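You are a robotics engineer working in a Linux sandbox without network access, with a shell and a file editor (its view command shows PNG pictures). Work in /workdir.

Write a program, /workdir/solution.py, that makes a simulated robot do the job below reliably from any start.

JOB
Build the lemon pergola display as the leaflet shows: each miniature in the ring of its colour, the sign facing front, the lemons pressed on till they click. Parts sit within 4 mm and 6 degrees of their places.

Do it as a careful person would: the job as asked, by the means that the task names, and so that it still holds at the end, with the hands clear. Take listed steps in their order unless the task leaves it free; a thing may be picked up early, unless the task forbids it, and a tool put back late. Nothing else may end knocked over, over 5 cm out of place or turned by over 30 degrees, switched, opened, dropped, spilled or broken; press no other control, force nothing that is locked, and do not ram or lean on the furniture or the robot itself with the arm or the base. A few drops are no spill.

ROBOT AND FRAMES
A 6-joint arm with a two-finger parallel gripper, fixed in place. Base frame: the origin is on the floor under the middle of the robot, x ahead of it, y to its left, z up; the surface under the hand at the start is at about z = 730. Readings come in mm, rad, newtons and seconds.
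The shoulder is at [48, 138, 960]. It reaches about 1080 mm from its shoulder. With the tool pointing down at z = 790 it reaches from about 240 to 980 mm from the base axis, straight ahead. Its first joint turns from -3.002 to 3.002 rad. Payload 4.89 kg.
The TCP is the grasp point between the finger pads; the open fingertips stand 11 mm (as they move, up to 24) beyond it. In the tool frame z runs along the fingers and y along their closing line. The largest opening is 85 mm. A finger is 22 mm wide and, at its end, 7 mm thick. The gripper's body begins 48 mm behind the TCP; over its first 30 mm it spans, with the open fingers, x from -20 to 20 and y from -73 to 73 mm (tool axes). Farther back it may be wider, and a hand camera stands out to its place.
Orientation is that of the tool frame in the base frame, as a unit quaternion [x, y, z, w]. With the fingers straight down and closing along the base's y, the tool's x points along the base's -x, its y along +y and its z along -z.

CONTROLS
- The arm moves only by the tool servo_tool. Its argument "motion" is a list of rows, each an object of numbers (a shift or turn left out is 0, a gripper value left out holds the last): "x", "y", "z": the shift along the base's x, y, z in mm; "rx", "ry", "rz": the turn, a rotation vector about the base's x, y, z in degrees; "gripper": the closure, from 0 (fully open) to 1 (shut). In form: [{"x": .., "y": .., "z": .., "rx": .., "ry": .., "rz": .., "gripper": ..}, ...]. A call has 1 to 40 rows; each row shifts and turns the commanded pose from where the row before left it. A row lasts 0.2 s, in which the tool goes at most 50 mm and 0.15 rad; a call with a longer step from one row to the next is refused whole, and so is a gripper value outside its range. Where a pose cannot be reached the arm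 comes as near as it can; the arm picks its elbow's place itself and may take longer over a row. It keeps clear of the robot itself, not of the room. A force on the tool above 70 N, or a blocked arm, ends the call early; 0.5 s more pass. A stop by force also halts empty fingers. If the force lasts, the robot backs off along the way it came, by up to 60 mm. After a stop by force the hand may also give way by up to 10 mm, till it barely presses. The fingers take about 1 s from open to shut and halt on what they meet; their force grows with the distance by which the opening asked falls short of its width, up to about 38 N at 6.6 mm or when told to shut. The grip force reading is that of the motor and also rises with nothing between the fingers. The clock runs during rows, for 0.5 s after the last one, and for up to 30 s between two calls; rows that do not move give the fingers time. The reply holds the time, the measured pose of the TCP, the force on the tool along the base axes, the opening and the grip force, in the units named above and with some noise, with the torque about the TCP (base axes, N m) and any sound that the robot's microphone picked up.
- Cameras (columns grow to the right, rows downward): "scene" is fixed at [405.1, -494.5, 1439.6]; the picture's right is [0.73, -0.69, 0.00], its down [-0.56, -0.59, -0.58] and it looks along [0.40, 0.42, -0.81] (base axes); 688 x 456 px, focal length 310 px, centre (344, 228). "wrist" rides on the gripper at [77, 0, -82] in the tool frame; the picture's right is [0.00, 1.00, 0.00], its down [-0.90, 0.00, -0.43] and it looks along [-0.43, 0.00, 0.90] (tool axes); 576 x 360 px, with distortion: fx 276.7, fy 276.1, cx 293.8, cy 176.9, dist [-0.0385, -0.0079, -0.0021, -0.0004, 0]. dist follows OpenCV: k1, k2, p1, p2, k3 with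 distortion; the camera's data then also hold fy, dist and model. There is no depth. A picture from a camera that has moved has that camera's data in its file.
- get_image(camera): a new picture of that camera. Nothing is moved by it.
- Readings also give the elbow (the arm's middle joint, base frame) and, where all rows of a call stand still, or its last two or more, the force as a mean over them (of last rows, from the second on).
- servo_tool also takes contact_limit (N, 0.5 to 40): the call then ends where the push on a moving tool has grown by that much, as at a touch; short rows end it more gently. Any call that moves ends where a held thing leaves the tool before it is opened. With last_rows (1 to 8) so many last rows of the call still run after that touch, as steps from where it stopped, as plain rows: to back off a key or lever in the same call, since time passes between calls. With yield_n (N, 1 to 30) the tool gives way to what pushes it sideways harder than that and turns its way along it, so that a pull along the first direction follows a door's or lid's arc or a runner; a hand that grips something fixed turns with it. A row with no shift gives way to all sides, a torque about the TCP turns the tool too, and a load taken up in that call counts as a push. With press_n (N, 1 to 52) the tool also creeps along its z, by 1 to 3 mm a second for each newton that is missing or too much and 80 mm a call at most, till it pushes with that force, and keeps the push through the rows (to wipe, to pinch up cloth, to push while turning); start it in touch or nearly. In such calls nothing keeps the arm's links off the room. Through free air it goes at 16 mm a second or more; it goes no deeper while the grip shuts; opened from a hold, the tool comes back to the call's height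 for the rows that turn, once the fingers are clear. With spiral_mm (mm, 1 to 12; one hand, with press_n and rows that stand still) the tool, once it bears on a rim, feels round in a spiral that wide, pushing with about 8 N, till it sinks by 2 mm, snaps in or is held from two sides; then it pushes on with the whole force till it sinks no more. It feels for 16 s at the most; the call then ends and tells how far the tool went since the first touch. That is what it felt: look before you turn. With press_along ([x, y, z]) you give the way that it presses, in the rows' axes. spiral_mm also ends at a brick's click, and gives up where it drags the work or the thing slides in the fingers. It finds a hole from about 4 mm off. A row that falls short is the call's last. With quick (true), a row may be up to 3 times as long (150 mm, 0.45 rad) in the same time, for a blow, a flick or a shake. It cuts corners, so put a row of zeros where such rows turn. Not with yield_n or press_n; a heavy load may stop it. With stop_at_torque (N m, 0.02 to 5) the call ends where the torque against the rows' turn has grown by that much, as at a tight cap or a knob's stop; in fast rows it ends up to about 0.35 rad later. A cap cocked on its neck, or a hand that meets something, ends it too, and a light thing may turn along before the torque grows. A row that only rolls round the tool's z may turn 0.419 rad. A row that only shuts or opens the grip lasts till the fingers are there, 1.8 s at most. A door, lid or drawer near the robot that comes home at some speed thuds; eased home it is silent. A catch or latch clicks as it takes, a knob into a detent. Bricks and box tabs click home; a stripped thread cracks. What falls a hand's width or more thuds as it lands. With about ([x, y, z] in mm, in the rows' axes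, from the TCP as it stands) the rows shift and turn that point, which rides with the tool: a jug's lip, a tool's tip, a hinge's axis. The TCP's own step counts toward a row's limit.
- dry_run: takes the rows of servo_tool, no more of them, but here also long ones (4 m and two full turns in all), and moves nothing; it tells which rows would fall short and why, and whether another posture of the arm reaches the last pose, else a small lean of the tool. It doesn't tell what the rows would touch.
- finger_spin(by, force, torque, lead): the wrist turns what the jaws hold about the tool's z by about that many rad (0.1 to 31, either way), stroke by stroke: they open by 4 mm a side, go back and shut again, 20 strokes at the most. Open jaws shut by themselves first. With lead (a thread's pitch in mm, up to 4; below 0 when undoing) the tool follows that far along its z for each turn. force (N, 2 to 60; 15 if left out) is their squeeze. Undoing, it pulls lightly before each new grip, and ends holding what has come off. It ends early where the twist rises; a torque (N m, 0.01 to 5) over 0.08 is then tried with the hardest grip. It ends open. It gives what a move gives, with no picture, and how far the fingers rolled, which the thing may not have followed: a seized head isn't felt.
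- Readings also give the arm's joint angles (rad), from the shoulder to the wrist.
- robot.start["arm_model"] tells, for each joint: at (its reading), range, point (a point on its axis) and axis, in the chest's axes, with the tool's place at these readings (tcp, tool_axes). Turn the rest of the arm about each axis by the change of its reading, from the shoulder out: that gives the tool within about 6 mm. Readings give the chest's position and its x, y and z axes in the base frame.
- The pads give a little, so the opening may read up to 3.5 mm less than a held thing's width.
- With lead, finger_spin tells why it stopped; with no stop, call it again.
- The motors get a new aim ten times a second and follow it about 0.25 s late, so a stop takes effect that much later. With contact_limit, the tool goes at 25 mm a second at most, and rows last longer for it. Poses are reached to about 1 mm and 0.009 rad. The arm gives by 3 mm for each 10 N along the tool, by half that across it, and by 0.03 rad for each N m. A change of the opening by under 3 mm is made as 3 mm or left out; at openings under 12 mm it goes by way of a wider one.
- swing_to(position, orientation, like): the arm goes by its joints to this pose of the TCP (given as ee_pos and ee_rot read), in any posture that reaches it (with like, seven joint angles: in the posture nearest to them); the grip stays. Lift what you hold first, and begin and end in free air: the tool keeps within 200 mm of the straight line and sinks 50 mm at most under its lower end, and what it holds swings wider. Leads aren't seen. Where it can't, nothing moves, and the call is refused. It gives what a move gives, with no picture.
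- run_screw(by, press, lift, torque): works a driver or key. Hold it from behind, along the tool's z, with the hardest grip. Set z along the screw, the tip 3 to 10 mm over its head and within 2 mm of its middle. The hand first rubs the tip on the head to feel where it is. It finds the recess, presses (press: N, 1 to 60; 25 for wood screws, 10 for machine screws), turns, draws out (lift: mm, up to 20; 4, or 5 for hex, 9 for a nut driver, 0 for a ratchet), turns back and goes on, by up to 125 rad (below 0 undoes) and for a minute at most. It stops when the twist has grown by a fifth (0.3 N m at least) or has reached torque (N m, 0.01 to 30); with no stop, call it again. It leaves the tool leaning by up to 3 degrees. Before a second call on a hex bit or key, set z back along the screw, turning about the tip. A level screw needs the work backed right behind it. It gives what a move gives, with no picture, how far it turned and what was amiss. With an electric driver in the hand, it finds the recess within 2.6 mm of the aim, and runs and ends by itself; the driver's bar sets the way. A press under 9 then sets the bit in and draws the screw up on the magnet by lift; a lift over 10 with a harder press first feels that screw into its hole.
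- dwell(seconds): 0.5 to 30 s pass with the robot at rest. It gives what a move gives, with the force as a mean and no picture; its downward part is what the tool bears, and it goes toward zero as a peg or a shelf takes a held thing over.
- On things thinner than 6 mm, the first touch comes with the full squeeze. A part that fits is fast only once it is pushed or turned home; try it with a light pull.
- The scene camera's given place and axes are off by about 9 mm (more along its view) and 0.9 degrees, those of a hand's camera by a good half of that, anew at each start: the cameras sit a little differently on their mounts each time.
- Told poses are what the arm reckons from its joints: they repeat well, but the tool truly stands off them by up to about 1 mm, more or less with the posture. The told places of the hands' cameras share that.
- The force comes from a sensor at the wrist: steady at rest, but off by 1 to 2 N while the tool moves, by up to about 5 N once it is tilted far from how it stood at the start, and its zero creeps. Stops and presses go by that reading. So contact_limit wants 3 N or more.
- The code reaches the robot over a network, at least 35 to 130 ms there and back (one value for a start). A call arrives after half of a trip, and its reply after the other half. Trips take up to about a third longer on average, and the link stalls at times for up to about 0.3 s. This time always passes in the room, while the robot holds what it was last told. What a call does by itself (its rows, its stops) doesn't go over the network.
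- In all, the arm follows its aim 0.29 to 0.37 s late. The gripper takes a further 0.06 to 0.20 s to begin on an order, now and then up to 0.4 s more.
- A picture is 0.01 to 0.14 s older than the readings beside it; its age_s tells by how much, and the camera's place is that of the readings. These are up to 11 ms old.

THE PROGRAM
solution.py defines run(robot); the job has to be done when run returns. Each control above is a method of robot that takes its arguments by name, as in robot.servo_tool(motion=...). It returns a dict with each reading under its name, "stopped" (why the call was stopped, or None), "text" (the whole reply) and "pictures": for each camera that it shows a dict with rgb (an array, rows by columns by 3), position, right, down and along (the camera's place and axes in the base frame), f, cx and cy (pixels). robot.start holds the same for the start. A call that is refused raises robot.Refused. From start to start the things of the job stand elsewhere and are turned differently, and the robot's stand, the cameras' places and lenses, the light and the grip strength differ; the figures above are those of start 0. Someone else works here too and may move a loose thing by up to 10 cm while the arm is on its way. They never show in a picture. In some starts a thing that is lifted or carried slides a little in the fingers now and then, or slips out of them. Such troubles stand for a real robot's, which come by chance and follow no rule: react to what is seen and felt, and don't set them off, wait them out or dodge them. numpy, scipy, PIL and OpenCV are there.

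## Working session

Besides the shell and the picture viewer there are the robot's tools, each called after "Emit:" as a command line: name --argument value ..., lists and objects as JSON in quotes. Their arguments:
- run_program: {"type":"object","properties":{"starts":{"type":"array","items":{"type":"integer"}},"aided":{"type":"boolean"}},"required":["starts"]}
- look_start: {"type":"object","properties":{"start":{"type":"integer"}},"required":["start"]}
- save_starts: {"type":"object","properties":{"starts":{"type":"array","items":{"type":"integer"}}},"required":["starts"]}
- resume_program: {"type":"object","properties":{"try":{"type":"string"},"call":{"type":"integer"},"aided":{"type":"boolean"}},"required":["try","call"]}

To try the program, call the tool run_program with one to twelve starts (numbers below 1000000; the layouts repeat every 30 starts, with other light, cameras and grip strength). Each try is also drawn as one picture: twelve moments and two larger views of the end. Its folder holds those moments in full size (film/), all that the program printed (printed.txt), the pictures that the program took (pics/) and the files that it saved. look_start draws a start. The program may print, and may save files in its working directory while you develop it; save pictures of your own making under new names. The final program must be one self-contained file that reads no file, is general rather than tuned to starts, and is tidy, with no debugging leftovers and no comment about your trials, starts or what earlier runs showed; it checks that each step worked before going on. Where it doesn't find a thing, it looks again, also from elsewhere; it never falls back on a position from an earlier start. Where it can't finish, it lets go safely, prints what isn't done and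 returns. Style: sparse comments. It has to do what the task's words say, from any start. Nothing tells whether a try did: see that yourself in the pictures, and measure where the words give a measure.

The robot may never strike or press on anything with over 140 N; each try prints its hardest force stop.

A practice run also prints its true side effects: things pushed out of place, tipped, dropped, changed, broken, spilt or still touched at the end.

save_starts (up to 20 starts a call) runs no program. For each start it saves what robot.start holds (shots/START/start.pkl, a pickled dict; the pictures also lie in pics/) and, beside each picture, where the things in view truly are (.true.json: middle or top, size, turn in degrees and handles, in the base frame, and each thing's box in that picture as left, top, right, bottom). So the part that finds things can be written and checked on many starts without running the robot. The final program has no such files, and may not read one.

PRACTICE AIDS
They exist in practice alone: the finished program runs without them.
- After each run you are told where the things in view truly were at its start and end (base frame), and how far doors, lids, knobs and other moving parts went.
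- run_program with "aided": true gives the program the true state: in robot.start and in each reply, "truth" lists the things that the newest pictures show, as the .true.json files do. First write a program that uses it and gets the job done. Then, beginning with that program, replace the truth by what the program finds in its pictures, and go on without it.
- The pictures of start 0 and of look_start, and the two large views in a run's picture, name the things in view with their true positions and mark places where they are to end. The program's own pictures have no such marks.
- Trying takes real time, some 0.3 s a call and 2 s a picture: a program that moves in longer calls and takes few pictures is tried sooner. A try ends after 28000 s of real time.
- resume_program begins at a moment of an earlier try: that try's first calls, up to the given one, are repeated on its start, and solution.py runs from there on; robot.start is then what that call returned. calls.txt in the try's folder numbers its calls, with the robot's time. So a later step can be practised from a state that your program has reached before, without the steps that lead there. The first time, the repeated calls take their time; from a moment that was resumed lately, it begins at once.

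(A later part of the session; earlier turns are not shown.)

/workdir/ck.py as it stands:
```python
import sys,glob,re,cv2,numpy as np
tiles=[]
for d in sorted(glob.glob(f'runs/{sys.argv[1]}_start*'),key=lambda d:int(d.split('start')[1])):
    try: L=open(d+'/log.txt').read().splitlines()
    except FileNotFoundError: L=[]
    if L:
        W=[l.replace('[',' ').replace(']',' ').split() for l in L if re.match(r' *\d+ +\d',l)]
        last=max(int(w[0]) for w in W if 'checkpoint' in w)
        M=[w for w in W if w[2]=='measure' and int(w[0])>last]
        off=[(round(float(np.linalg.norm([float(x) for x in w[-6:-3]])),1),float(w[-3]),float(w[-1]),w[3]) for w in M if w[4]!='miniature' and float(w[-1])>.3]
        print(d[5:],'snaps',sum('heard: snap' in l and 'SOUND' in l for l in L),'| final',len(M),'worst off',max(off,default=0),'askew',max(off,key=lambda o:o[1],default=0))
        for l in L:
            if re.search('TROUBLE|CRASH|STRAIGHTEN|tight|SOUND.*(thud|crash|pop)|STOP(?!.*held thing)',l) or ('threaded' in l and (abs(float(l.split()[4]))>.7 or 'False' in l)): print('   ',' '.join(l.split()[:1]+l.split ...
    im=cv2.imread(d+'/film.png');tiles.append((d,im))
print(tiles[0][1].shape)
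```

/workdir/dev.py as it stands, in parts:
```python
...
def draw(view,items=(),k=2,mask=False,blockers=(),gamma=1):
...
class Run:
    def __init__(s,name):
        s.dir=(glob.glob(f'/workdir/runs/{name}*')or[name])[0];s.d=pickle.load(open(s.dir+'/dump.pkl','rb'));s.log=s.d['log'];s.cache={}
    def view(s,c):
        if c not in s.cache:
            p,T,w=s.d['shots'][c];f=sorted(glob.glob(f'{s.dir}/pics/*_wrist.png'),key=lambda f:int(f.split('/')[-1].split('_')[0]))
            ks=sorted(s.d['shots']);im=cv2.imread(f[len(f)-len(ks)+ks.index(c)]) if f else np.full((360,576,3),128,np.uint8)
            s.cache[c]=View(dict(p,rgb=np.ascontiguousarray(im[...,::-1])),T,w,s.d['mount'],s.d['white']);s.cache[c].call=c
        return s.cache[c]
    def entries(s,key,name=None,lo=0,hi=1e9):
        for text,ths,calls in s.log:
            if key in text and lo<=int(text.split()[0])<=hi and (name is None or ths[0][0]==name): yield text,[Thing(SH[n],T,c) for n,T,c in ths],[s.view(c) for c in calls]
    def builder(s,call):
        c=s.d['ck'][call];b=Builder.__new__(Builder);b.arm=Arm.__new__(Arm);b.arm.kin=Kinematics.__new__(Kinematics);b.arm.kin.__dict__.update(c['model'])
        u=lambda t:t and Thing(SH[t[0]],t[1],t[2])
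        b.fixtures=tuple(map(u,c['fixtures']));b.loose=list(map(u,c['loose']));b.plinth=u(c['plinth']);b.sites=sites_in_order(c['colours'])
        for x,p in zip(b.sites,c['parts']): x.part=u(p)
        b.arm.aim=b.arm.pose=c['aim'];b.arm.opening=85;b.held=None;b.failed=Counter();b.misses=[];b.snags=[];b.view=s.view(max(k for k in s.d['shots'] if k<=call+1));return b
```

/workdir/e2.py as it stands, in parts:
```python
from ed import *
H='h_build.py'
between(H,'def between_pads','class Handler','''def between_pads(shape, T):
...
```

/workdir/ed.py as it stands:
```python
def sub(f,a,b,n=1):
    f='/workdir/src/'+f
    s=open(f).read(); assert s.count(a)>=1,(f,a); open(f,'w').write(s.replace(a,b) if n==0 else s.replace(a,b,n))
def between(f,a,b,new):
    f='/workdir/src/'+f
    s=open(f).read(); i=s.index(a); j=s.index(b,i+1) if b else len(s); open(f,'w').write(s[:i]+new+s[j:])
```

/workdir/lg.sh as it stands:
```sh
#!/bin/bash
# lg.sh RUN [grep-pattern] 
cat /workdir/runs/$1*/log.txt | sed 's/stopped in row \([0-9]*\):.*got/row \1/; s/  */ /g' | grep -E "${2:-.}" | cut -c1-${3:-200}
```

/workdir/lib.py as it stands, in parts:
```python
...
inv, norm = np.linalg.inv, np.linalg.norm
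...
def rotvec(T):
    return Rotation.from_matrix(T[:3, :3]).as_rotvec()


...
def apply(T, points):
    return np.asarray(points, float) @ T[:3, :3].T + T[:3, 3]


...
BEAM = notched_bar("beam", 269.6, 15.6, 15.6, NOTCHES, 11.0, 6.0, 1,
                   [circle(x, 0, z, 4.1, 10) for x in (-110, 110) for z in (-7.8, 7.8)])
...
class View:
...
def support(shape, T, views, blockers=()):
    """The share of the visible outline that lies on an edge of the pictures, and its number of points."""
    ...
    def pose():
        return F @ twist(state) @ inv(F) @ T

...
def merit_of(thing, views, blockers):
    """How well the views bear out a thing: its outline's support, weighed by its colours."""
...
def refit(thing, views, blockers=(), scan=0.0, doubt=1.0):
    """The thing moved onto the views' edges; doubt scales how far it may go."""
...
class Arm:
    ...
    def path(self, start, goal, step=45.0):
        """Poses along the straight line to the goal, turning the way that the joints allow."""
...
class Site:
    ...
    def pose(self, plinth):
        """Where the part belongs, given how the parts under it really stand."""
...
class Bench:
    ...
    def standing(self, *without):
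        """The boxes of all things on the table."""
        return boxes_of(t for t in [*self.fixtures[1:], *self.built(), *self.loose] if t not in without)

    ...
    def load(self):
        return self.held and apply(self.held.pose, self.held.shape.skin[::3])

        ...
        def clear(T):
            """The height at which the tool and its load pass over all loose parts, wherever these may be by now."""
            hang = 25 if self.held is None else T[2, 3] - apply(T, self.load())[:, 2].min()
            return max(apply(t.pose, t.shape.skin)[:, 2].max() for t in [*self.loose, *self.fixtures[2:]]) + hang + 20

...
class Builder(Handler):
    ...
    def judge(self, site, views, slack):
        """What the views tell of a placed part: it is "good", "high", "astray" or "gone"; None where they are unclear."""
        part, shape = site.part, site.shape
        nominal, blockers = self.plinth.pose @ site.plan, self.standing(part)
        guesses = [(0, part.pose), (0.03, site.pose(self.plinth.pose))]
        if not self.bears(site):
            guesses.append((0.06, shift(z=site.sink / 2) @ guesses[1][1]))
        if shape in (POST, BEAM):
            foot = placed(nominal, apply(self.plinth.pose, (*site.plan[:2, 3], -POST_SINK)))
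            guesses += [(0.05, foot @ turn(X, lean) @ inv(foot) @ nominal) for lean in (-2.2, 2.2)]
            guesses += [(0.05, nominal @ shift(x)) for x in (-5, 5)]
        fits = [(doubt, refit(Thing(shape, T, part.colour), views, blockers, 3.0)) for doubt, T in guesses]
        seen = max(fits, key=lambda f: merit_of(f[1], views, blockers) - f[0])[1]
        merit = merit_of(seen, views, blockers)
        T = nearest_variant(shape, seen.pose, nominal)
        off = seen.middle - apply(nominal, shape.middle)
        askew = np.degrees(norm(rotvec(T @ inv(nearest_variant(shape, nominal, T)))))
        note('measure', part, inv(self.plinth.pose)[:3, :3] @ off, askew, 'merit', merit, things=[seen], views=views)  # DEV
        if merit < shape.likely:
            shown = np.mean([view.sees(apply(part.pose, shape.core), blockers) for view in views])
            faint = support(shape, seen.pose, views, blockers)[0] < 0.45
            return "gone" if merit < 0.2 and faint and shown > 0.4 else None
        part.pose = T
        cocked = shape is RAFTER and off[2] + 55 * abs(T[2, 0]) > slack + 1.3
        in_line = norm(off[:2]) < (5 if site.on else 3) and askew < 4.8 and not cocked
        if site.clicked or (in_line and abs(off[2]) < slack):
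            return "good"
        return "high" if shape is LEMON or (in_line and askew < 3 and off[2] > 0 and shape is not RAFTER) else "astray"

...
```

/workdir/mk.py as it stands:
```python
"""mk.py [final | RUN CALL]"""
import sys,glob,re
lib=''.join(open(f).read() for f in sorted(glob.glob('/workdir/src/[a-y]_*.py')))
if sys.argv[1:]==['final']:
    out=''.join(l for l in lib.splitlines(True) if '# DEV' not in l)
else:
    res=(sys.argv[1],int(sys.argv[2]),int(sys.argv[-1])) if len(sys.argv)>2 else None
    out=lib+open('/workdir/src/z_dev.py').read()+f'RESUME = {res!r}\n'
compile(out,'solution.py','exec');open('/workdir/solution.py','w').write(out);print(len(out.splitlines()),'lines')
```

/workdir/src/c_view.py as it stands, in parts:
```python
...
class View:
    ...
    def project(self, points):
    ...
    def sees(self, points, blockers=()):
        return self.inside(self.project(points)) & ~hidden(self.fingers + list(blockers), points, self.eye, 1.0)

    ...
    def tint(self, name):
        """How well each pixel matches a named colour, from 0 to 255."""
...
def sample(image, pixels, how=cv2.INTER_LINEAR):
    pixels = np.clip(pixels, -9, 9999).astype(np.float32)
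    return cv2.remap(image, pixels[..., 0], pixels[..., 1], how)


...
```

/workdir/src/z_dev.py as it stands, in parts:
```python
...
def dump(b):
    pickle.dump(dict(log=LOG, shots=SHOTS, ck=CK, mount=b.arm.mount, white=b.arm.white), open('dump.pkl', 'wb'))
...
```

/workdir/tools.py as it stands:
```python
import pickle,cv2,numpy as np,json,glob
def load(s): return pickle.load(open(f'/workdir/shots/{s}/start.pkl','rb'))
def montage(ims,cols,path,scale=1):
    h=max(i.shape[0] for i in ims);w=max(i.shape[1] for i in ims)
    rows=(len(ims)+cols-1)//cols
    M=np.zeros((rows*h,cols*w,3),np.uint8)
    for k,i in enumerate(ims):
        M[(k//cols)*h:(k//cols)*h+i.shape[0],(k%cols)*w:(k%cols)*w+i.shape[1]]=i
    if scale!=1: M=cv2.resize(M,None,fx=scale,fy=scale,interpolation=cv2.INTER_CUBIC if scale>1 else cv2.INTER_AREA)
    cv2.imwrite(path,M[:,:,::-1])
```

```bash
cd /workdir && grep -n "wobble" src/*.py; cat > t71.py <<'E'
from dev import *
import os,lib
# all beam measures in logs: distribution of askew, z off, merit
R=[]
for d in sorted(glob.glob('runs/0[45]*')):
    if not os.path.exists(d+'/dump.pkl'): continue
    D=pickle.load(open(d+'/dump.pkl','rb'))
    for text,ths,_ in D['log']:
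        if 'measure beam' in text:
            w=text.replace('[',' ').replace(']',' ').split()
            R.append((float(w[-3]),[float(x) for x in w[-6:-3]],float(w[-1]),d[5:],w[0]))
print(len(R))
for r in sorted(R)[-25:]: print(r)
print(np.percentile([r[2] for r in R],[0,5,10,25,50,75]))
E
python3 t71.py
```

```text
src/b_shapes.py:10:    def describe(self, tint, core, likely, wobble, flips=(), marks=()):
src/b_shapes.py:12:        wobble: the doubt in a rough guess at its turn; flips: turns that leave it looking much the same;
src/b_shapes.py:14:        self.tint, self.core, self.likely, self.wobble, self.flips, self.marks = tint, core, likely, wobble, flips, marks
src/d_find.py:224:        slack = np.r_[6, 6, 2 if shape is SIGN else 6, shape.wobble] * doubt
229
(1.33, [-0.0, 0.5, 0.4], 0.82, '047_start29', '371')
(1.34, [0.7, -0.5, -0.0], 0.84, '050_start32', '443')
(1.36, [0.3, -0.2, -0.1], 0.79, '050_start33', '312')
(1.37, [0.1, -0.1, 0.2], 0.74, '051_start44', '477')
(1.38, [-0.0, 0.2, -0.4], 0.74, '050_start34', '450')
(1.38, [0.4, 0.4, 0.1], 0.79, '050_start33', '383')
(1.44, [0.6, -0.3, -0.4], 0.73, '050_start30', '546')
(1.48, [0.3, -0.5, -0.9], 0.73, '051_start44', '368')
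(1.53, [0.5, 0.1, -0.5], 0.8, '050_start33', '353')
(1.54, [0.3, 0.6, 0.5], 0.78, '050_start33', '491')
(1.58, [0.3, -0.3, -0.4], 0.74, '050_start30', '326')
(1.58, [0.9, -0.1, -0.2], 0.81, '047_start47', '325')
(1.64, [0.1, -0.1, 0.2], 0.77, '051_start44', '505')
(1.65, [0.4, -0.9, -0.8], 0.71, '050_start30', '426')
(1.68, [0.6, 0.4, -0.3], 0.76, '050_start34', '480')
(1.77, [0.1, -0.4, -0.2], 0.75, '050_start30', '363')
(1.83, [-0.0, -0.3, -0.0], 0.75, '051_start44', '450')
(1.89, [0.4, -0.5, -0.4], 0.7, '050_start30', '397')
(2.46, [0.2, -0.5, -0.3], 0.71, '050_start30', '367')
(2.59, [0.6, -0.1, -0.1], 0.79, '051_start36', '359')
(3.2, [-0.7, 7.7, 0.9], 0.61, '048_start55', '493')
(3.64, [-0.4, 0.0, -0.0], 0.61, '048_start55', '493')
(3.69, [8.0, 0.8, -3.4], 0.14, '047_start47', '433')
(4.51, [-1.0, 0.1, -0.1], 0.58, '048_start55', '509')
(13.22, [-0.3, -4.4, -1.7], 0.4, '051_start40', '587')
[0.14 0.62 0.71 0.76 0.79 0.82]
```

```bash
cd /workdir && grep -n "describe(" -A2 src/b_shapes.py | head -50; cat > t72.py <<'E'
from dev import *
import lib
lib.note=lambda *a,**k: print(*a)
r=Run('051_start40')
for text,ths,vs in r.entries('measure beam',lo=580,hi=590):
    print(text,[v.call for v in vs])
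    c=int(text.split()[0]);b=r.builder(max(k for k in r.d['ck'] if k<c))
    for k in (10,11):
        s=b.sites[k]
        if norm(s.part.middle-ths[0].middle)>20: continue
        bl=b.standing(s.part)
        for doubt in (1,.5,.3,.15):
            t=refit(s.part,vs,bl,3.,doubt);print(doubt,merit_of(t,vs,bl),support(BEAM,t.pose,vs,bl),t.middle-s.part.middle,np.degrees(rotvec(t.pose@inv(s.part.pose))))
E
python3 t72.py; ./lg.sh 051_start40 . 150 | awk '$1>=575 && $1<=600'
```

```text
10:    def describe(self, tint, core, likely, wobble, flips=(), marks=()):
11-        """tint: its colour, which the points of core show; likely: the least merit of a true find;
12-        wobble: the doubt in a rough guess at its turn; flips: turns that leave it looking much the same;
--
127:BOTTLE.describe(None, circle(0, 0, 93, 6, 8)[0], 0.33, (0.004, 0.004, 0))
128:POST.describe("brown", line((0, 0, 30), (0, 0, 150))[0], 0.45, (0.06, 0.06, 0), [shift(z=-29.2) @ turn(Y, 180)],
129-              [(0.15, "pine", line((0, 0, 161), (0, 0, 184), 3)[0])])
130:LEMON.describe("yellow", np.vstack([circle(0, 0, z, r, 8)[0] for z, r in ((12, 10), (20, 12), (28, 10), (35, 5))]),
131-               0.34, (0.08, 0.08, 0), [turn(Y, 180)],
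132-               [(0.2, "green", *LEMON.band([2.2])), (-0.9, "green", *LEMON.band([34, 37, 39]))])
--
136:SIGN.describe("clay", line((-50, 0, 42), (50, 0, 42))[0], 0.3, (0.03, 0.02, 0.02), [turn(Z, 180)],
137-              [(0.1, *SIGN_BACK), (0.1, "pale", line((-50, -2.6, 28), (50, -2.6, 28))[0], -Y), (0.2, *PRINTED_LEAVES)])
138:BEAM.describe("brown", line(-130 * X, 130 * X)[0], 0.35, (0.15, 0.05, 0.04), [turn(X, a) for a in (90, 180, 270)])
139:RAFTER.describe("oak", line(-80 * X, 80 * X)[0], 0.42, (0.1, 0.07, 0.05), [turn(X, 180)])
140-
141-
 587 1229.0 measure beam [-0.3 -4.4 -1.7] 13.22 merit 0.40 [585, 587]
1 0.21726847877112784 (np.float64(0.849601565479193), 268) [ 0.53 -0.71  0.77] [-0.08  0.21 -0.03]
0.5 0.21735254394163064 (np.float64(0.8499302919510007), 268) [ 0.54 -0.71  0.77] [-0.08  0.21 -0.03]
0.3 0.21724122360401132 (np.float64(0.8500743532330879), 266) [ 0.54 -0.7   0.76] [-0.08  0.21 -0.03]
0.15 0.21722566097754034 (np.float64(0.8505935709664818), 263) [ 0.53 -0.68  0.76] [-0.06  0.2  -0.03]
 576 1205.1 creep [0.3 0.0 -56.3] [3.4 -4.5 3.2]
 577 1211.8 creep [0.1 0.1 -1.1] [3.7 -2.5 3.2]
 578 1214.7 touch 0.34 [-0.4 0.2 1.6]
 579 1216.9 SOUND heard: snap
 579 1216.9 press 20 high -1.26 [-0.4 0.1 20.3] 1
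 583 1222.8 track [-0.1 0.1 -0.1] -0.03 [0.87 100]
 583 1222.8 measure lemon [-0.3 -0.3 0.4] 3.41 merit 0.66
 583 1222.8 --- checkpoint 17 cpu 320.11
 587 1229.0 track [0.3 -0.4 0.5] 0.03 [0.93 140]
 587 1229.0 measure beam [-0.3 -4.4 -1.7] 13.22 merit 0.40
 587 1229.0 gauge [-0.3 -4.6] STRAIGHTEN
 590 1236.3 hover [-0.0 -0.1 0.3] merit 0.07
 590 1236.3 TROUBLE the beam is not where it was
```

```bash
cd /workdir && cat >> t72.py <<'E'
        ims=[]
        for v in vs:
            P=apply(s.part.pose,BEAM.core);seen=v.sees(P,bl);h=sample(v.hsv,v.project(P)[None])[0][seen]
            print(np.percentile(h,[10,50,90],axis=0).T, r.d['white'])
            ims.append(np.hstack([draw(v,[(BEAM,t.pose)],1,blockers=bl),np.dstack([v.tint('brown')]*3)]))
        cv2.imwrite('tmp/a.png',np.vstack(ims)[...,::-1])
E
python3 t72.py | tail -8
```

```text
0.3 0.21724122360401132 (np.float64(0.8500743532330879), 266) [ 0.54 -0.7   0.76] [-0.08  0.21 -0.03]
0.15 0.21722566097754034 (np.float64(0.8505935709664818), 263) [ 0.53 -0.68  0.76] [-0.06  0.2  -0.03]
[[18.37 21.74 22.23]
 [ 0.35  0.39  0.4 ]
 [ 0.74  0.88  0.92]] [207.  199.5 185.5]
[[19.12 22.   22.93]
 [ 0.39  0.4   0.41]
 [ 0.63  0.88  1.  ]] [207.  199.5 185.5]
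```

View /workdir/tmp/a.png

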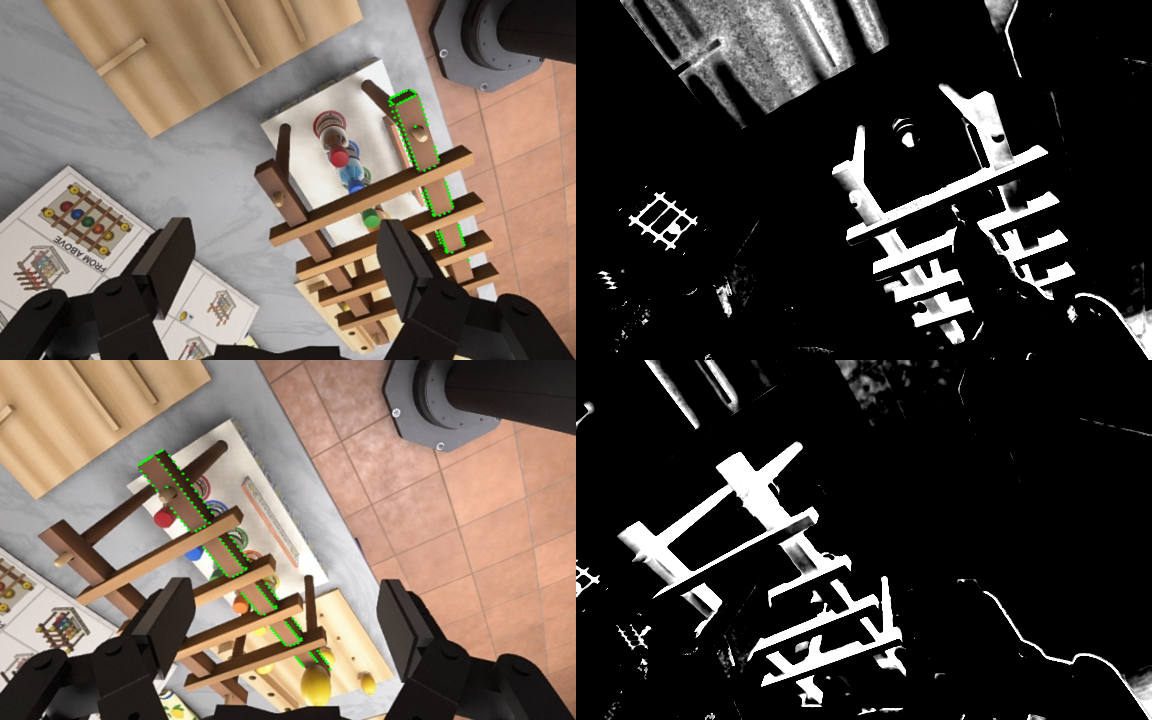

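```bash
cd /workdir && cp -r src src_bak8 && python3 - <<'E'
from ed import *
sub('h_build.py','''        part, shape = site.part, site.shape
        nominal, blockers = self.plinth.pose @ site.plan, self.standing(part)
''','''        def credit(thing):
            """A clear outline counts even where a sheen hides the colour."""
            return max(merit_of(thing, views, blockers), support(shape, thing.pose, views, blockers)[0] - 0.25)

        part, shape = site.part, site.shape
        nominal, blockers = self.plinth.pose @ site.plan, self.standing(part)
''')
sub('h_build.py','''        seen = max(fits, key=lambda f: merit_of(f[1], views, blockers) - f[0])[1]
        merit = merit_of(seen, views, blockers)
''','''        seen = max(fits, key=lambda f: credit(f[1]) - f[0])[1]
        merit = credit(seen)
''')
sub('h_build.py','''            faint = support(shape, seen.pose, views, blockers)[0] < 0.45
            return "gone" if merit < 0.2 and faint and shown > 0.4 else None
''','''            return "gone" if merit < 0.2 and shown > 0.4 else None
''')
E
cat > t73.py <<'E'
from dev import *
import lib,sys
out=[]
lib.note=lambda *a,**k: out.append(a)
for name in sys.argv[1:]:
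    r=Run(name);n=0
    for text,ths,calls in r.log:
        if 'measure' not in text: continue
        c=int(text.split()[0]);later=[k for k in r.d['ck'] if k>=c]
        for ck in ([max(k for k in r.d['ck'] if k<c)]+later[:1]):
            b=r.builder(ck);S=[s for s in b.sites if s.part and s.shape.name==ths[0][0] and norm(s.part.pose[:3,3]-ths[0][1][:3,3])<15]
            if S: break
        else: print('skip',text);continue
        if len(r.cache)>12: r.cache.clear()
        v=b.judge(S[0],[r.view(k) for k in calls],3.2);a=out[-1];n+=1
        w=text.replace('[',' ').replace(']',' ').split()
        if v!='good' or norm(np.array([float(x) for x in w[-6:-3]])-a[2])>1: print(name,text,'->',v,a[2],round(a[3],1),round(a[5],2))
    print(name,n)
E
time python3 t73.py 051_start40 047_start47 047_start28
```

```text
051_start40  574 1199.8 measure lemon [-0.6 -0.1 1.1] 1.33 merit 0.55 -> high [-0.45 -0.09  1.06] 7.7 0.57
051_start40  583 1222.8 measure lemon [-0.3 -0.3 0.4] 3.41 merit 0.66 -> high [-0.24 -0.24  0.41] 5.1 0.66
051_start40  587 1229.0 measure beam [-0.3 -4.4 -1.7] 13.22 merit 0.40 -> good [0.55 0.25 0.57] 0.2 0.6
051_start40  645 1327.0 measure lemon [-0.3 -0.2 0.1] 2.75 merit 0.64 -> high [-0.37 -0.31  0.05] 6.4 0.65
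051_start40 60
skip  433  786.7 measure beam [8.0 0.8 -3.4] 3.69 merit 0.14
047_start47 11
047_start28 9
real	0m43.533s
user	1m6.459s
sys	0m0.539s
```

```bash
cd /workdir && python3 t69.py | tail -4; python3 mk.py && df -h /workdir | tail -1; du -sh runs
```

```text
measure beam [ 0.04  7.96 -0.75] 2.5468532982715653 merit 0.7932809073167172
astray beam at (0, -55) on the plinth 0.8595600128173828
measure beam [ 0.18  7.73 -0.8 ] 2.6808484834812867 merit 0.766506315215509
astray beam at (0, -55) on the plinth 0.800955057144165
2297 lines
/dev/vda        252G  3.2G   78G   4% /
1.7G	runs
```

Emit:
run_program --starts '[37,38,39,42,45,46]'

```text
start 37: the program ran to its end; ended at 1158 s after 622 calls; force stops 0; side effects: none; picture: runs/052_start37/film.png
truly, at the start (base frame, mm): tiled pergola plinth middle [830.0, -143.0, 744.0], turned -89.0 degrees; chestnut post middle [898.0, 271.0, 831.0], turned -90.0 degrees; chestnut post middle [898.0, 203.0, 831.0], turned -90.0 degrees; chestnut post middle [898.0, 135.0, 831.0], turned -90.0 degrees; chestnut post middle [898.0, 67.0, 831.0], turned -90.0 degrees; notched beam middle [997.0, -494.0, 738.0], turned -88.0 degrees; notched beam middle [880.0, -483.0, 754.0], turned -92.0 degrees; pergola rafter middle [780.0, -348.0, 754.0], turned 69.0 degrees; pergola rafter middle [741.0, -413.0, 754.0], turned -92.0 degrees; pergola rafter middle [702.0, -459.0, 754.0], turned 72.0 degrees; pergola rafter middle [737.0, -513.0, 754.0], turned -92.0 degrees; lemon display miniature middle [803.0, 112.0, 789.0], turned -77.0 degrees; melon display miniature middle [794.0, 274.0, 789.0], turned 4.0 degrees; pistachio display miniature middle [803.0, 55.0, 789.0], turned -66.0 degrees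; aniseed display miniature middle [803.0, 169.0, 789.0], turned -88.0 degrees; berry display miniature middle [803.0, 226.0, 789.0], turned -99.0 degrees
truly, at the end (base frame, mm): tiled pergola plinth middle [830.0, -143.0, 744.0], turned -89.0 degrees; chestnut post middle [777.0, -254.0, 829.0], turned -134.0 degrees; chestnut post middle [773.0, -34.0, 829.0], turned -104.0 degrees; chestnut post middle [883.0, -32.0, 829.0], turned -104.0 degrees; notched beam middle [775.0, -144.0, 901.0], turned -89.0 degrees; notched beam middle [885.0, -142.0, 901.0], turned 91.0 degrees; pergola rafter middle [831.0, -215.0, 905.0], turned 90.0 degrees; pergola rafter middle [829.0, -70.0, 905.0], turned -89.0 degrees; pergola rafter middle [830.0, -166.0, 905.0], turned 91.0 degrees; pergola rafter middle [830.0, -119.0, 905.0], turned -89.0 degrees; lemon display miniature middle [834.0, -57.0, 801.0], turned -91.0 degrees; melon display miniature middle [834.0, -99.0, 801.0], turned -56.0 degrees; pistachio display miniature middle [835.0, -142.0, 801.0], turned -89.0 degrees; aniseed display miniature middle [835.0, -185.0, 801.0], turned -126.0 degrees; berry display miniature middle [836.0, -228.0, 801.0], turned -158.0 degrees; pergola sign middle [770.0, -143.0, 769.0], turned -89.0 degrees
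All parts are placed.
calls 622 cpu 150

start 38: the program ran to its end; ended at 1351 s after 743 calls; force stops 0; side effects: none; picture: runs/052_start38/film.png
truly, at the start (base frame, mm): tiled pergola plinth middle [573.0, 1.0, 744.0], turned 135.0 degrees; chestnut post middle [689.0, 427.0, 831.0], turned -93.0 degrees; chestnut post middle [686.0, 359.0, 831.0], turned -93.0 degrees; chestnut post middle [683.0, 291.0, 831.0], turned -93.0 degrees; chestnut post middle [680.0, 223.0, 831.0], turned -93.0 degrees; notched beam middle [761.0, -331.0, 754.0], turned -90.0 degrees; notched beam middle [713.0, -331.0, 754.0], turned -90.0 degrees; pergola rafter middle [571.0, -216.0, 754.0], turned -90.0 degrees; pergola rafter middle [571.0, -266.0, 754.0], turned -90.0 degrees; pergola rafter middle [569.0, -401.0, 743.0], turned -89.0 degrees; pergola rafter middle [572.0, -366.0, 754.0], turned -90.0 degrees; lemon display miniature middle [587.0, 273.0, 789.0], turned -80.0 degrees; melon display miniature middle [595.0, 443.0, 789.0], turned -113.0 degrees; pistachio display miniature middle [585.0, 216.0, 789.0], turned -69.0 degrees; aniseed display miniature middle [590.0, 330.0, 789.0], turned -91.0 degrees; berry display miniature middle [592.0, 387.0, 789.0], turned -102.0 degrees
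truly, at the end (base frame, mm): tiled pergola plinth middle [573.0, 1.0, 744.0], turned 135.0 degrees; chestnut post middle [457.0, 41.0, 829.0], turned -138.0 degrees; chestnut post middle [535.0, 119.0, 829.0], turned -107.0 degrees; chestnut post middle [690.0, -38.0, 829.0], turned -123.0 degrees; chestnut post middle [612.0, -115.0, 829.0], turned -123.0 degrees; notched beam middle [535.0, -37.0, 901.0], turned -45.0 degrees; notched beam middle [612.0, 41.0, 901.0], turned -45.0 degrees; pergola rafter middle [624.0, -49.0, 905.0], turned 134.0 degrees; pergola rafter middle [590.0, -15.0, 905.0], turned -45.0 degrees; pergola rafter middle [523.0, 53.0, 905.0], turned 135.0 degrees; pergola rafter middle [557.0, 19.0, 905.0], turned -45.0 degrees; lemon display miniature middle [631.0, -63.0, 801.0], turned -110.0 degrees; melon display miniature middle [599.0, -32.0, 801.0], turned -157.0 degrees; pistachio display miniature middle [570.0, -1.0, 801.0], turned -84.0 degrees; aniseed display miniature middle [539.0, 28.0, 801.0], turned -121.0 degrees; berry display miniature middle [509.0, 59.0, 801.0], turned -132.0 degrees
All parts are placed.
calls 743 cpu 227

start 39: the program ran to its end; ended at 1360 s after 746 calls; force stops 0; side effects: none; picture: runs/052_start39/film.png
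truly, at the start (base frame, mm): tiled pergola plinth middle [683.0, -33.0, 744.0], turned -13.0 degrees; chestnut post middle [808.0, 371.0, 831.0], turned -89.0 degrees; chestnut post middle [809.0, 303.0, 831.0], turned -89.0 degrees; chestnut post middle [811.0, 235.0, 831.0], turned -89.0 degrees; chestnut post middle [812.0, 167.0, 831.0], turned -89.0 degrees; notched beam middle [898.0, -309.0, 738.0], turned 89.0 degrees; notched beam middle [795.0, -378.0, 754.0], turned -93.0 degrees; pergola rafter middle [658.0, -257.0, 754.0], turned -93.0 degrees; pergola rafter middle [623.0, -301.0, 754.0], turned -96.0 degrees; pergola rafter middle [654.0, -357.0, 754.0], turned -93.0 degrees; pergola rafter middle [651.0, -407.0, 754.0], turned -93.0 degrees; lemon display miniature middle [716.0, 210.0, 789.0], turned -76.0 degrees; melon display miniature middle [713.0, 381.0, 789.0], turned -109.0 degrees; pistachio display miniature middle [717.0, 153.0, 789.0], turned -65.0 degrees; aniseed display miniature middle [715.0, 267.0, 789.0], turned -87.0 degrees; berry display miniature middle [714.0, 324.0, 789.0], turned -98.0 degrees
truly, at the end (base frame, mm): tiled pergola plinth middle [683.0, -33.0, 744.0], turned -13.0 degrees; chestnut post middle [563.0, -61.0, 829.0], turned -117.0 degrees; chestnut post middle [802.0, -5.0, 829.0], turned -118.0 degrees; chestnut post middle [588.0, 47.0, 829.0], turned -103.0 degrees; chestnut post middle [777.0, -112.0, 829.0], turned -103.0 degrees; notched beam middle [670.0, -87.0, 901.0], turned -14.0 degrees; notched beam middle [696.0, 21.0, 901.0], turned 166.0 degrees; pergola rafter middle [660.0, -27.0, 905.0], turned 167.0 degrees; pergola rafter middle [707.0, -38.0, 905.0], turned -13.0 degrees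; pergola rafter middle [613.0, -16.0, 905.0], turned -13.0 degrees; pergola rafter middle [753.0, -51.0, 905.0], turned 167.0 degrees; lemon display miniature middle [601.0, -8.0, 801.0], turned -106.0 degrees; melon display miniature middle [641.0, -18.0, 801.0], turned -152.0 degrees; pistachio display miniature middle [683.0, -29.0, 801.0], turned -82.0 degrees; aniseed display miniature middle [725.0, -38.0, 801.0], turned -116.0 degrees; berry display miniature middle [767.0, -48.0, 801.0], turned -122.0 degrees
All parts are placed.
calls 746 cpu 182

start 42: the program ran to its end; ended at 1037 s after 606 calls; force stops 0; side effects: none; picture: runs/052_start42/film.png
truly, at the start (base frame, mm): tiled pergola plinth middle [542.0, -155.0, 744.0], turned -80.0 degrees; chestnut post middle [718.0, 267.0, 831.0], turned -93.0 degrees; chestnut post middle [714.0, 199.0, 831.0], turned -93.0 degrees; chestnut post middle [711.0, 131.0, 831.0], turned -93.0 degrees; chestnut post middle [707.0, 64.0, 831.0], turned -93.0 degrees; notched beam middle [739.0, -466.0, 754.0], turned -91.0 degrees; notched beam middle [691.0, -465.0, 754.0], turned -91.0 degrees; pergola rafter middle [551.0, -348.0, 754.0], turned -91.0 degrees; pergola rafter middle [554.0, -665.0, 738.0], turned 71.0 degrees; pergola rafter middle [642.0, -517.0, 746.0], turned -179.0 degrees; pergola rafter middle [502.0, -501.0, 752.0], turned -81.0 degrees; lemon display miniature middle [615.0, 114.0, 789.0], turned -80.0 degrees; melon display miniature middle [624.0, 284.0, 789.0], turned -113.0 degrees; pistachio display miniature middle [611.0, 57.0, 789.0], turned -69.0 degrees; aniseed display miniature middle [618.0, 171.0, 789.0], turned -91.0 degrees; berry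 display miniature middle [621.0, 228.0, 789.0], turned -102.0 degrees
truly, at the end (base frame, mm): tiled pergola plinth middle [542.0, -155.0, 744.0], turned -80.0 degrees; chestnut post middle [616.0, -254.0, 829.0], turned -128.0 degrees; chestnut post middle [507.0, -273.0, 829.0], turned -150.0 degrees; chestnut post middle [469.0, -56.0, 829.0], turned -113.0 degrees; chestnut post middle [577.0, -37.0, 829.0], turned -98.0 degrees; notched beam middle [596.0, -145.0, 901.0], turned -80.0 degrees; notched beam middle [488.0, -164.0, 901.0], turned -80.0 degrees; pergola rafter middle [547.0, -178.0, 905.0], turned 100.0 degrees; pergola rafter middle [555.0, -226.0, 905.0], turned -80.0 degrees; pergola rafter middle [530.0, -84.0, 905.0], turned -80.0 degrees; pergola rafter middle [538.0, -131.0, 905.0], turned -80.0 degrees; lemon display miniature middle [533.0, -69.0, 801.0], turned -97.0 degrees; melon display miniature middle [539.0, -112.0, 801.0], turned -164.0 degrees; pistachio display miniature middle [546.0, -153.0, 801.0], turned -89.0 degrees; aniseed display miniature middle [554.0, -196.0, 801.0], turned -126.0 degrees; berry display miniature middle [562.0, -239.0, 801.0], turned -155.0 degrees
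All parts are placed.
calls 606 cpu 107

start 45: the program ran to its end; ended at 1308 s after 717 calls; force stops 0; side effects: none; picture: runs/052_start45/film.png
truly, at the start (base frame, mm): tiled pergola plinth middle [806.0, -111.0, 744.0], turned 164.0 degrees; chestnut post middle [903.0, 315.0, 831.0], turned -94.0 degrees; chestnut post middle [898.0, 248.0, 831.0], turned -94.0 degrees; chestnut post middle [894.0, 180.0, 831.0], turned -94.0 degrees; chestnut post middle [889.0, 112.0, 831.0], turned -94.0 degrees; notched beam middle [937.0, -419.0, 754.0], turned -90.0 degrees; notched beam middle [889.0, -419.0, 754.0], turned -90.0 degrees; pergola rafter middle [748.0, -303.0, 754.0], turned -90.0 degrees; pergola rafter middle [721.0, -596.0, 738.0], turned 87.0 degrees; pergola rafter middle [753.0, -491.0, 743.0], turned 94.0 degrees; pergola rafter middle [735.0, -438.0, 754.0], turned 88.0 degrees; lemon display miniature middle [797.0, 164.0, 789.0], turned -81.0 degrees; melon display miniature middle [810.0, 334.0, 789.0], turned -114.0 degrees; pistachio display miniature middle [793.0, 107.0, 789.0], turned -70.0 degrees; aniseed display miniature middle [789.0, 226.0, 789.0], turned -152.0 degrees; berry display miniature middle [805.0, 277.0, 789.0], turned -103.0 degrees
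truly, at the end (base frame, mm): tiled pergola plinth middle [806.0, -111.0, 744.0], turned 164.0 degrees; chestnut post middle [685.0, -134.0, 829.0], turned -140.0 degrees; chestnut post middle [896.0, -194.0, 829.0], turned -125.0 degrees; chestnut post middle [926.0, -89.0, 829.0], turned -118.0 degrees; chestnut post middle [715.0, -28.0, 829.0], turned -115.0 degrees; notched beam middle [790.0, -164.0, 901.0], turned -16.0 degrees; notched beam middle [820.0, -58.0, 901.0], turned -16.0 degrees; pergola rafter middle [875.0, -131.0, 905.0], turned -16.0 degrees; pergola rafter middle [783.0, -105.0, 905.0], turned -16.0 degrees; pergola rafter middle [736.0, -91.0, 905.0], turned -16.0 degrees; pergola rafter middle [829.0, -118.0, 905.0], turned -16.0 degrees; lemon display miniature middle [887.0, -140.0, 801.0], turned -94.0 degrees; melon display miniature middle [845.0, -127.0, 801.0], turned -148.0 degrees; pistachio display miniature middle [804.0, -115.0, 801.0], turned -86.0 degrees; aniseed display miniature middle [762.0, -103.0, 801.0], turned -168.0 degrees; berry display miniature middle [721.0, -92.0, 801.0], turned -134.0 degrees
All parts are placed.
calls 717 cpu 161

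start 46: the program ran to its end; ended at 1035 s after 594 calls; force stops 0; side effects: none; picture: runs/052_start46/film.png
truly, at the start (base frame, mm): tiled pergola plinth middle [658.0, 24.0, 744.0], turned -87.0 degrees; chestnut post middle [748.0, 421.0, 831.0], turned -90.0 degrees; chestnut post middle [748.0, 353.0, 831.0], turned -90.0 degrees; chestnut post middle [748.0, 285.0, 831.0], turned -90.0 degrees; chestnut post middle [748.0, 217.0, 831.0], turned -90.0 degrees; notched beam middle [852.0, -359.0, 743.0], turned -128.0 degrees; notched beam middle [740.0, -311.0, 754.0], turned -90.0 degrees; pergola rafter middle [598.0, -196.0, 754.0], turned -90.0 degrees; pergola rafter middle [598.0, -246.0, 754.0], turned -90.0 degrees; pergola rafter middle [598.0, -296.0, 754.0], turned -90.0 degrees; pergola rafter middle [550.0, -351.0, 752.0], turned -64.0 degrees; lemon display miniature middle [643.0, 271.0, 789.0], turned -114.0 degrees; melon display miniature middle [653.0, 433.0, 789.0], turned -110.0 degrees; pistachio display miniature middle [653.0, 205.0, 789.0], turned -66.0 degrees; aniseed display miniature middle [642.0, 324.0, 789.0], turned 172.0 degrees; berry display miniature middle [653.0, 376.0, 789.0], turned -99.0 degrees
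truly, at the end (base frame, mm): tiled pergola plinth middle [658.0, 24.0, 744.0], turned -87.0 degrees; chestnut post middle [706.0, 137.0, 829.0], turned -102.0 degrees; chestnut post middle [609.0, -89.0, 829.0], turned -132.0 degrees; chestnut post middle [597.0, 130.0, 829.0], turned -102.0 degrees; chestnut post middle [720.0, -83.0, 829.0], turned -115.0 degrees; notched beam middle [713.0, 27.0, 901.0], turned 94.0 degrees; notched beam middle [603.0, 21.0, 901.0], turned -87.0 degrees; pergola rafter middle [656.0, 48.0, 905.0], turned -87.0 degrees; pergola rafter middle [653.0, 96.0, 905.0], turned -87.0 degrees; pergola rafter middle [662.0, -48.0, 905.0], turned -87.0 degrees; pergola rafter middle [659.0, 0.0, 905.0], turned 93.0 degrees; lemon display miniature middle [658.0, 110.0, 801.0], turned -141.0 degrees; melon display miniature middle [659.0, 67.0, 801.0], turned -91.0 degrees; pistachio display miniature middle [662.0, 24.0, 801.0], turned -32.0 degrees; aniseed display miniature middle [665.0, -19.0, 801.0], turned -155.0 degrees; berry display miniature middle [667.0, -63.0, 801.0], turned -81.0 degrees
All parts are placed.
calls 594 cpu 102
```

```bash
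cd /workdir; python3 ck.py 052
```

```text
052_start37 snaps 4 | final 16 worst off (2.3, 1.59, 0.61, 'lemon') askew (1.9, 3.54, 0.57, 'lemon')
052_start38 snaps 4 | final 16 worst off (1.8, 1.87, 0.72, 'lemon') askew (0.6, 2.32, 0.8, 'rafter')
    55 TROUBLE the lemon is not where it was
    524 TROUBLE the rafter is not where it was
    624 TROUBLE the fingers did not close on the lemon
052_start39 snaps 4 | final 16 worst off (1.7, 3.64, 0.64, 'lemon') askew (1.7, 3.64, 0.64, 'lemon')
    343 TROUBLE the post is not where it was
    411 TROUBLE the beam did not come away
052_start42 snaps 4 | final 16 worst off (1.3, 2.0, 0.7, 'lemon') askew (1.2, 2.25, 0.85, 'sign')
    321 threaded True -0.80 [0.2 0.1 0.0] [-0.2 0.6 0.2]
052_start45 snaps 4 | final 16 worst off (2.2, 0.57, 0.84, 'sign') askew (0.3, 2.42, 0.61, 'lemon')
    360 TROUBLE the beam did not come away
052_start46 snaps 4 | final 17 worst off (2.1, 1.07, 0.6, 'lemon') askew (0.7, 1.8, 0.85, 'sign')
(1000, 1280, 3)
```

View /workdir/runs/052_start38/film.png

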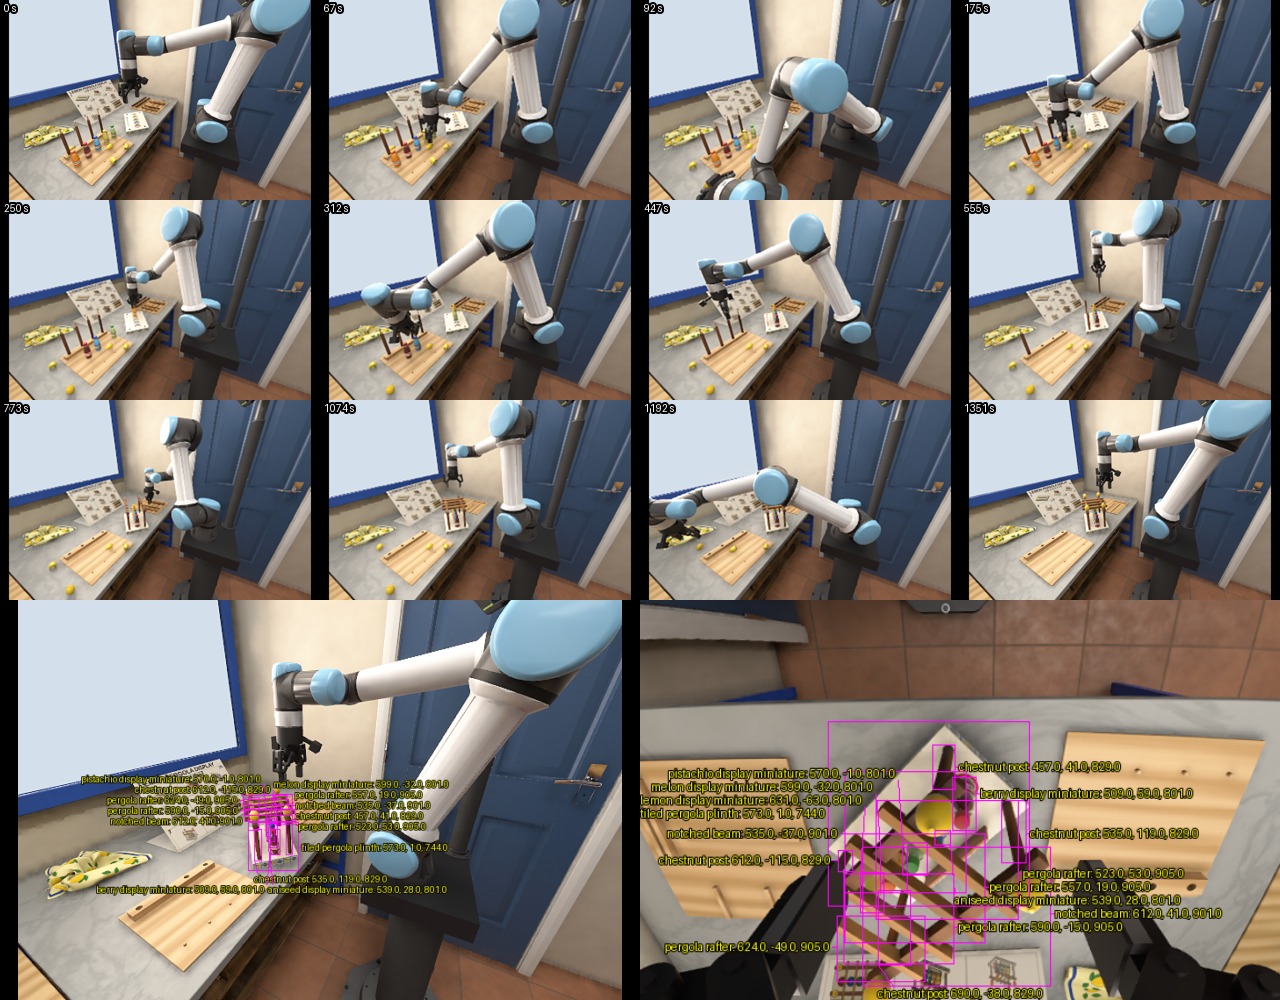

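```bash
cd /workdir && ./lg.sh 052_start39 . 170 | awk '$1>=404 && $1<=412'; echo; ./lg.sh 052_start45 . 170 | awk '$1>=353 && $1<=361'; echo;  ./lg.sh 052_start38 . 170 | awk '$1>=612 && $1<=625'; cat runs/052_start38/printed.txt | tail -5
```

```text
 405 748.8 inspect beam [898.1 -308.9 738.2] [-1.3 -0.1 0.7] tilt 0.40 merit 0.85
 405 748.8 plan 0.29 tilts 0.40 0.00 open 30 [0.0 -0.0 19.1]
 408 756.9 hover [-0.1 0.0 0.1] merit 0.72
 410 762.0 shut 15.90 [0.5 1.1 0.8] [-0.2 0.2 0.7]
 411 763.6 STOP stopped in row 6: the held thing left the tool; the commanded pose is now the measured one [0.2 0.3 0.3] [-0.3 0.3 -11.1] [stopped in row 6: the held thin
 411 763.6 TROUBLE the beam did not come away

 354 652.3 inspect beam [937.6 -419.5 753.8] [0.2 0.2 -0.4] tilt 0.35 merit 0.77
 354 652.3 plan 3.14 tilts 16.76 15.00 open 30 [6.4 -0.0 21.2]
 357 658.6 hover [-0.2 -0.0 0.2] merit 0.59
 359 663.6 shut 16.00 [-0.7 -0.2 0.8] [0.3 0.3 1.5]
 360 665.2 STOP stopped in row 6: the held thing left the tool; the commanded pose is now the measured one [-0.6 0.4 -0.3] [0.0 0.4 -11.5] [stopped in row 6: the held thi
 360 665.2 TROUBLE the beam did not come away

 613 1128.5 track [-0.2 0.2 0.5] 0.06 [0.85 160]
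 613 1128.5 measure beam [-0.8 0.0 -0.5] 0.89 merit 0.79
 613 1128.5 gauge [-0.8 -0.0] 
 617 1133.9 inspect lemon [543.0 295.9 753.8] [-0.1 -0.6 -0.6] tilt 85.18 merit 0.63
 617 1133.9 plan 5.07 tilts 40.18 45.00 open 44 [-12.0 0.0 32.0]
 620 1141.8 hover [-0.1 0.0 0.0] merit 0.54
 622 1147.1 shut 0.00 [2.1 0.7 -1.9] [0.1 -0.3 0.2]
 624 1150.9 TROUBLE the fingers did not close on the lemon
All parts are placed.
calls 743 cpu 227
```

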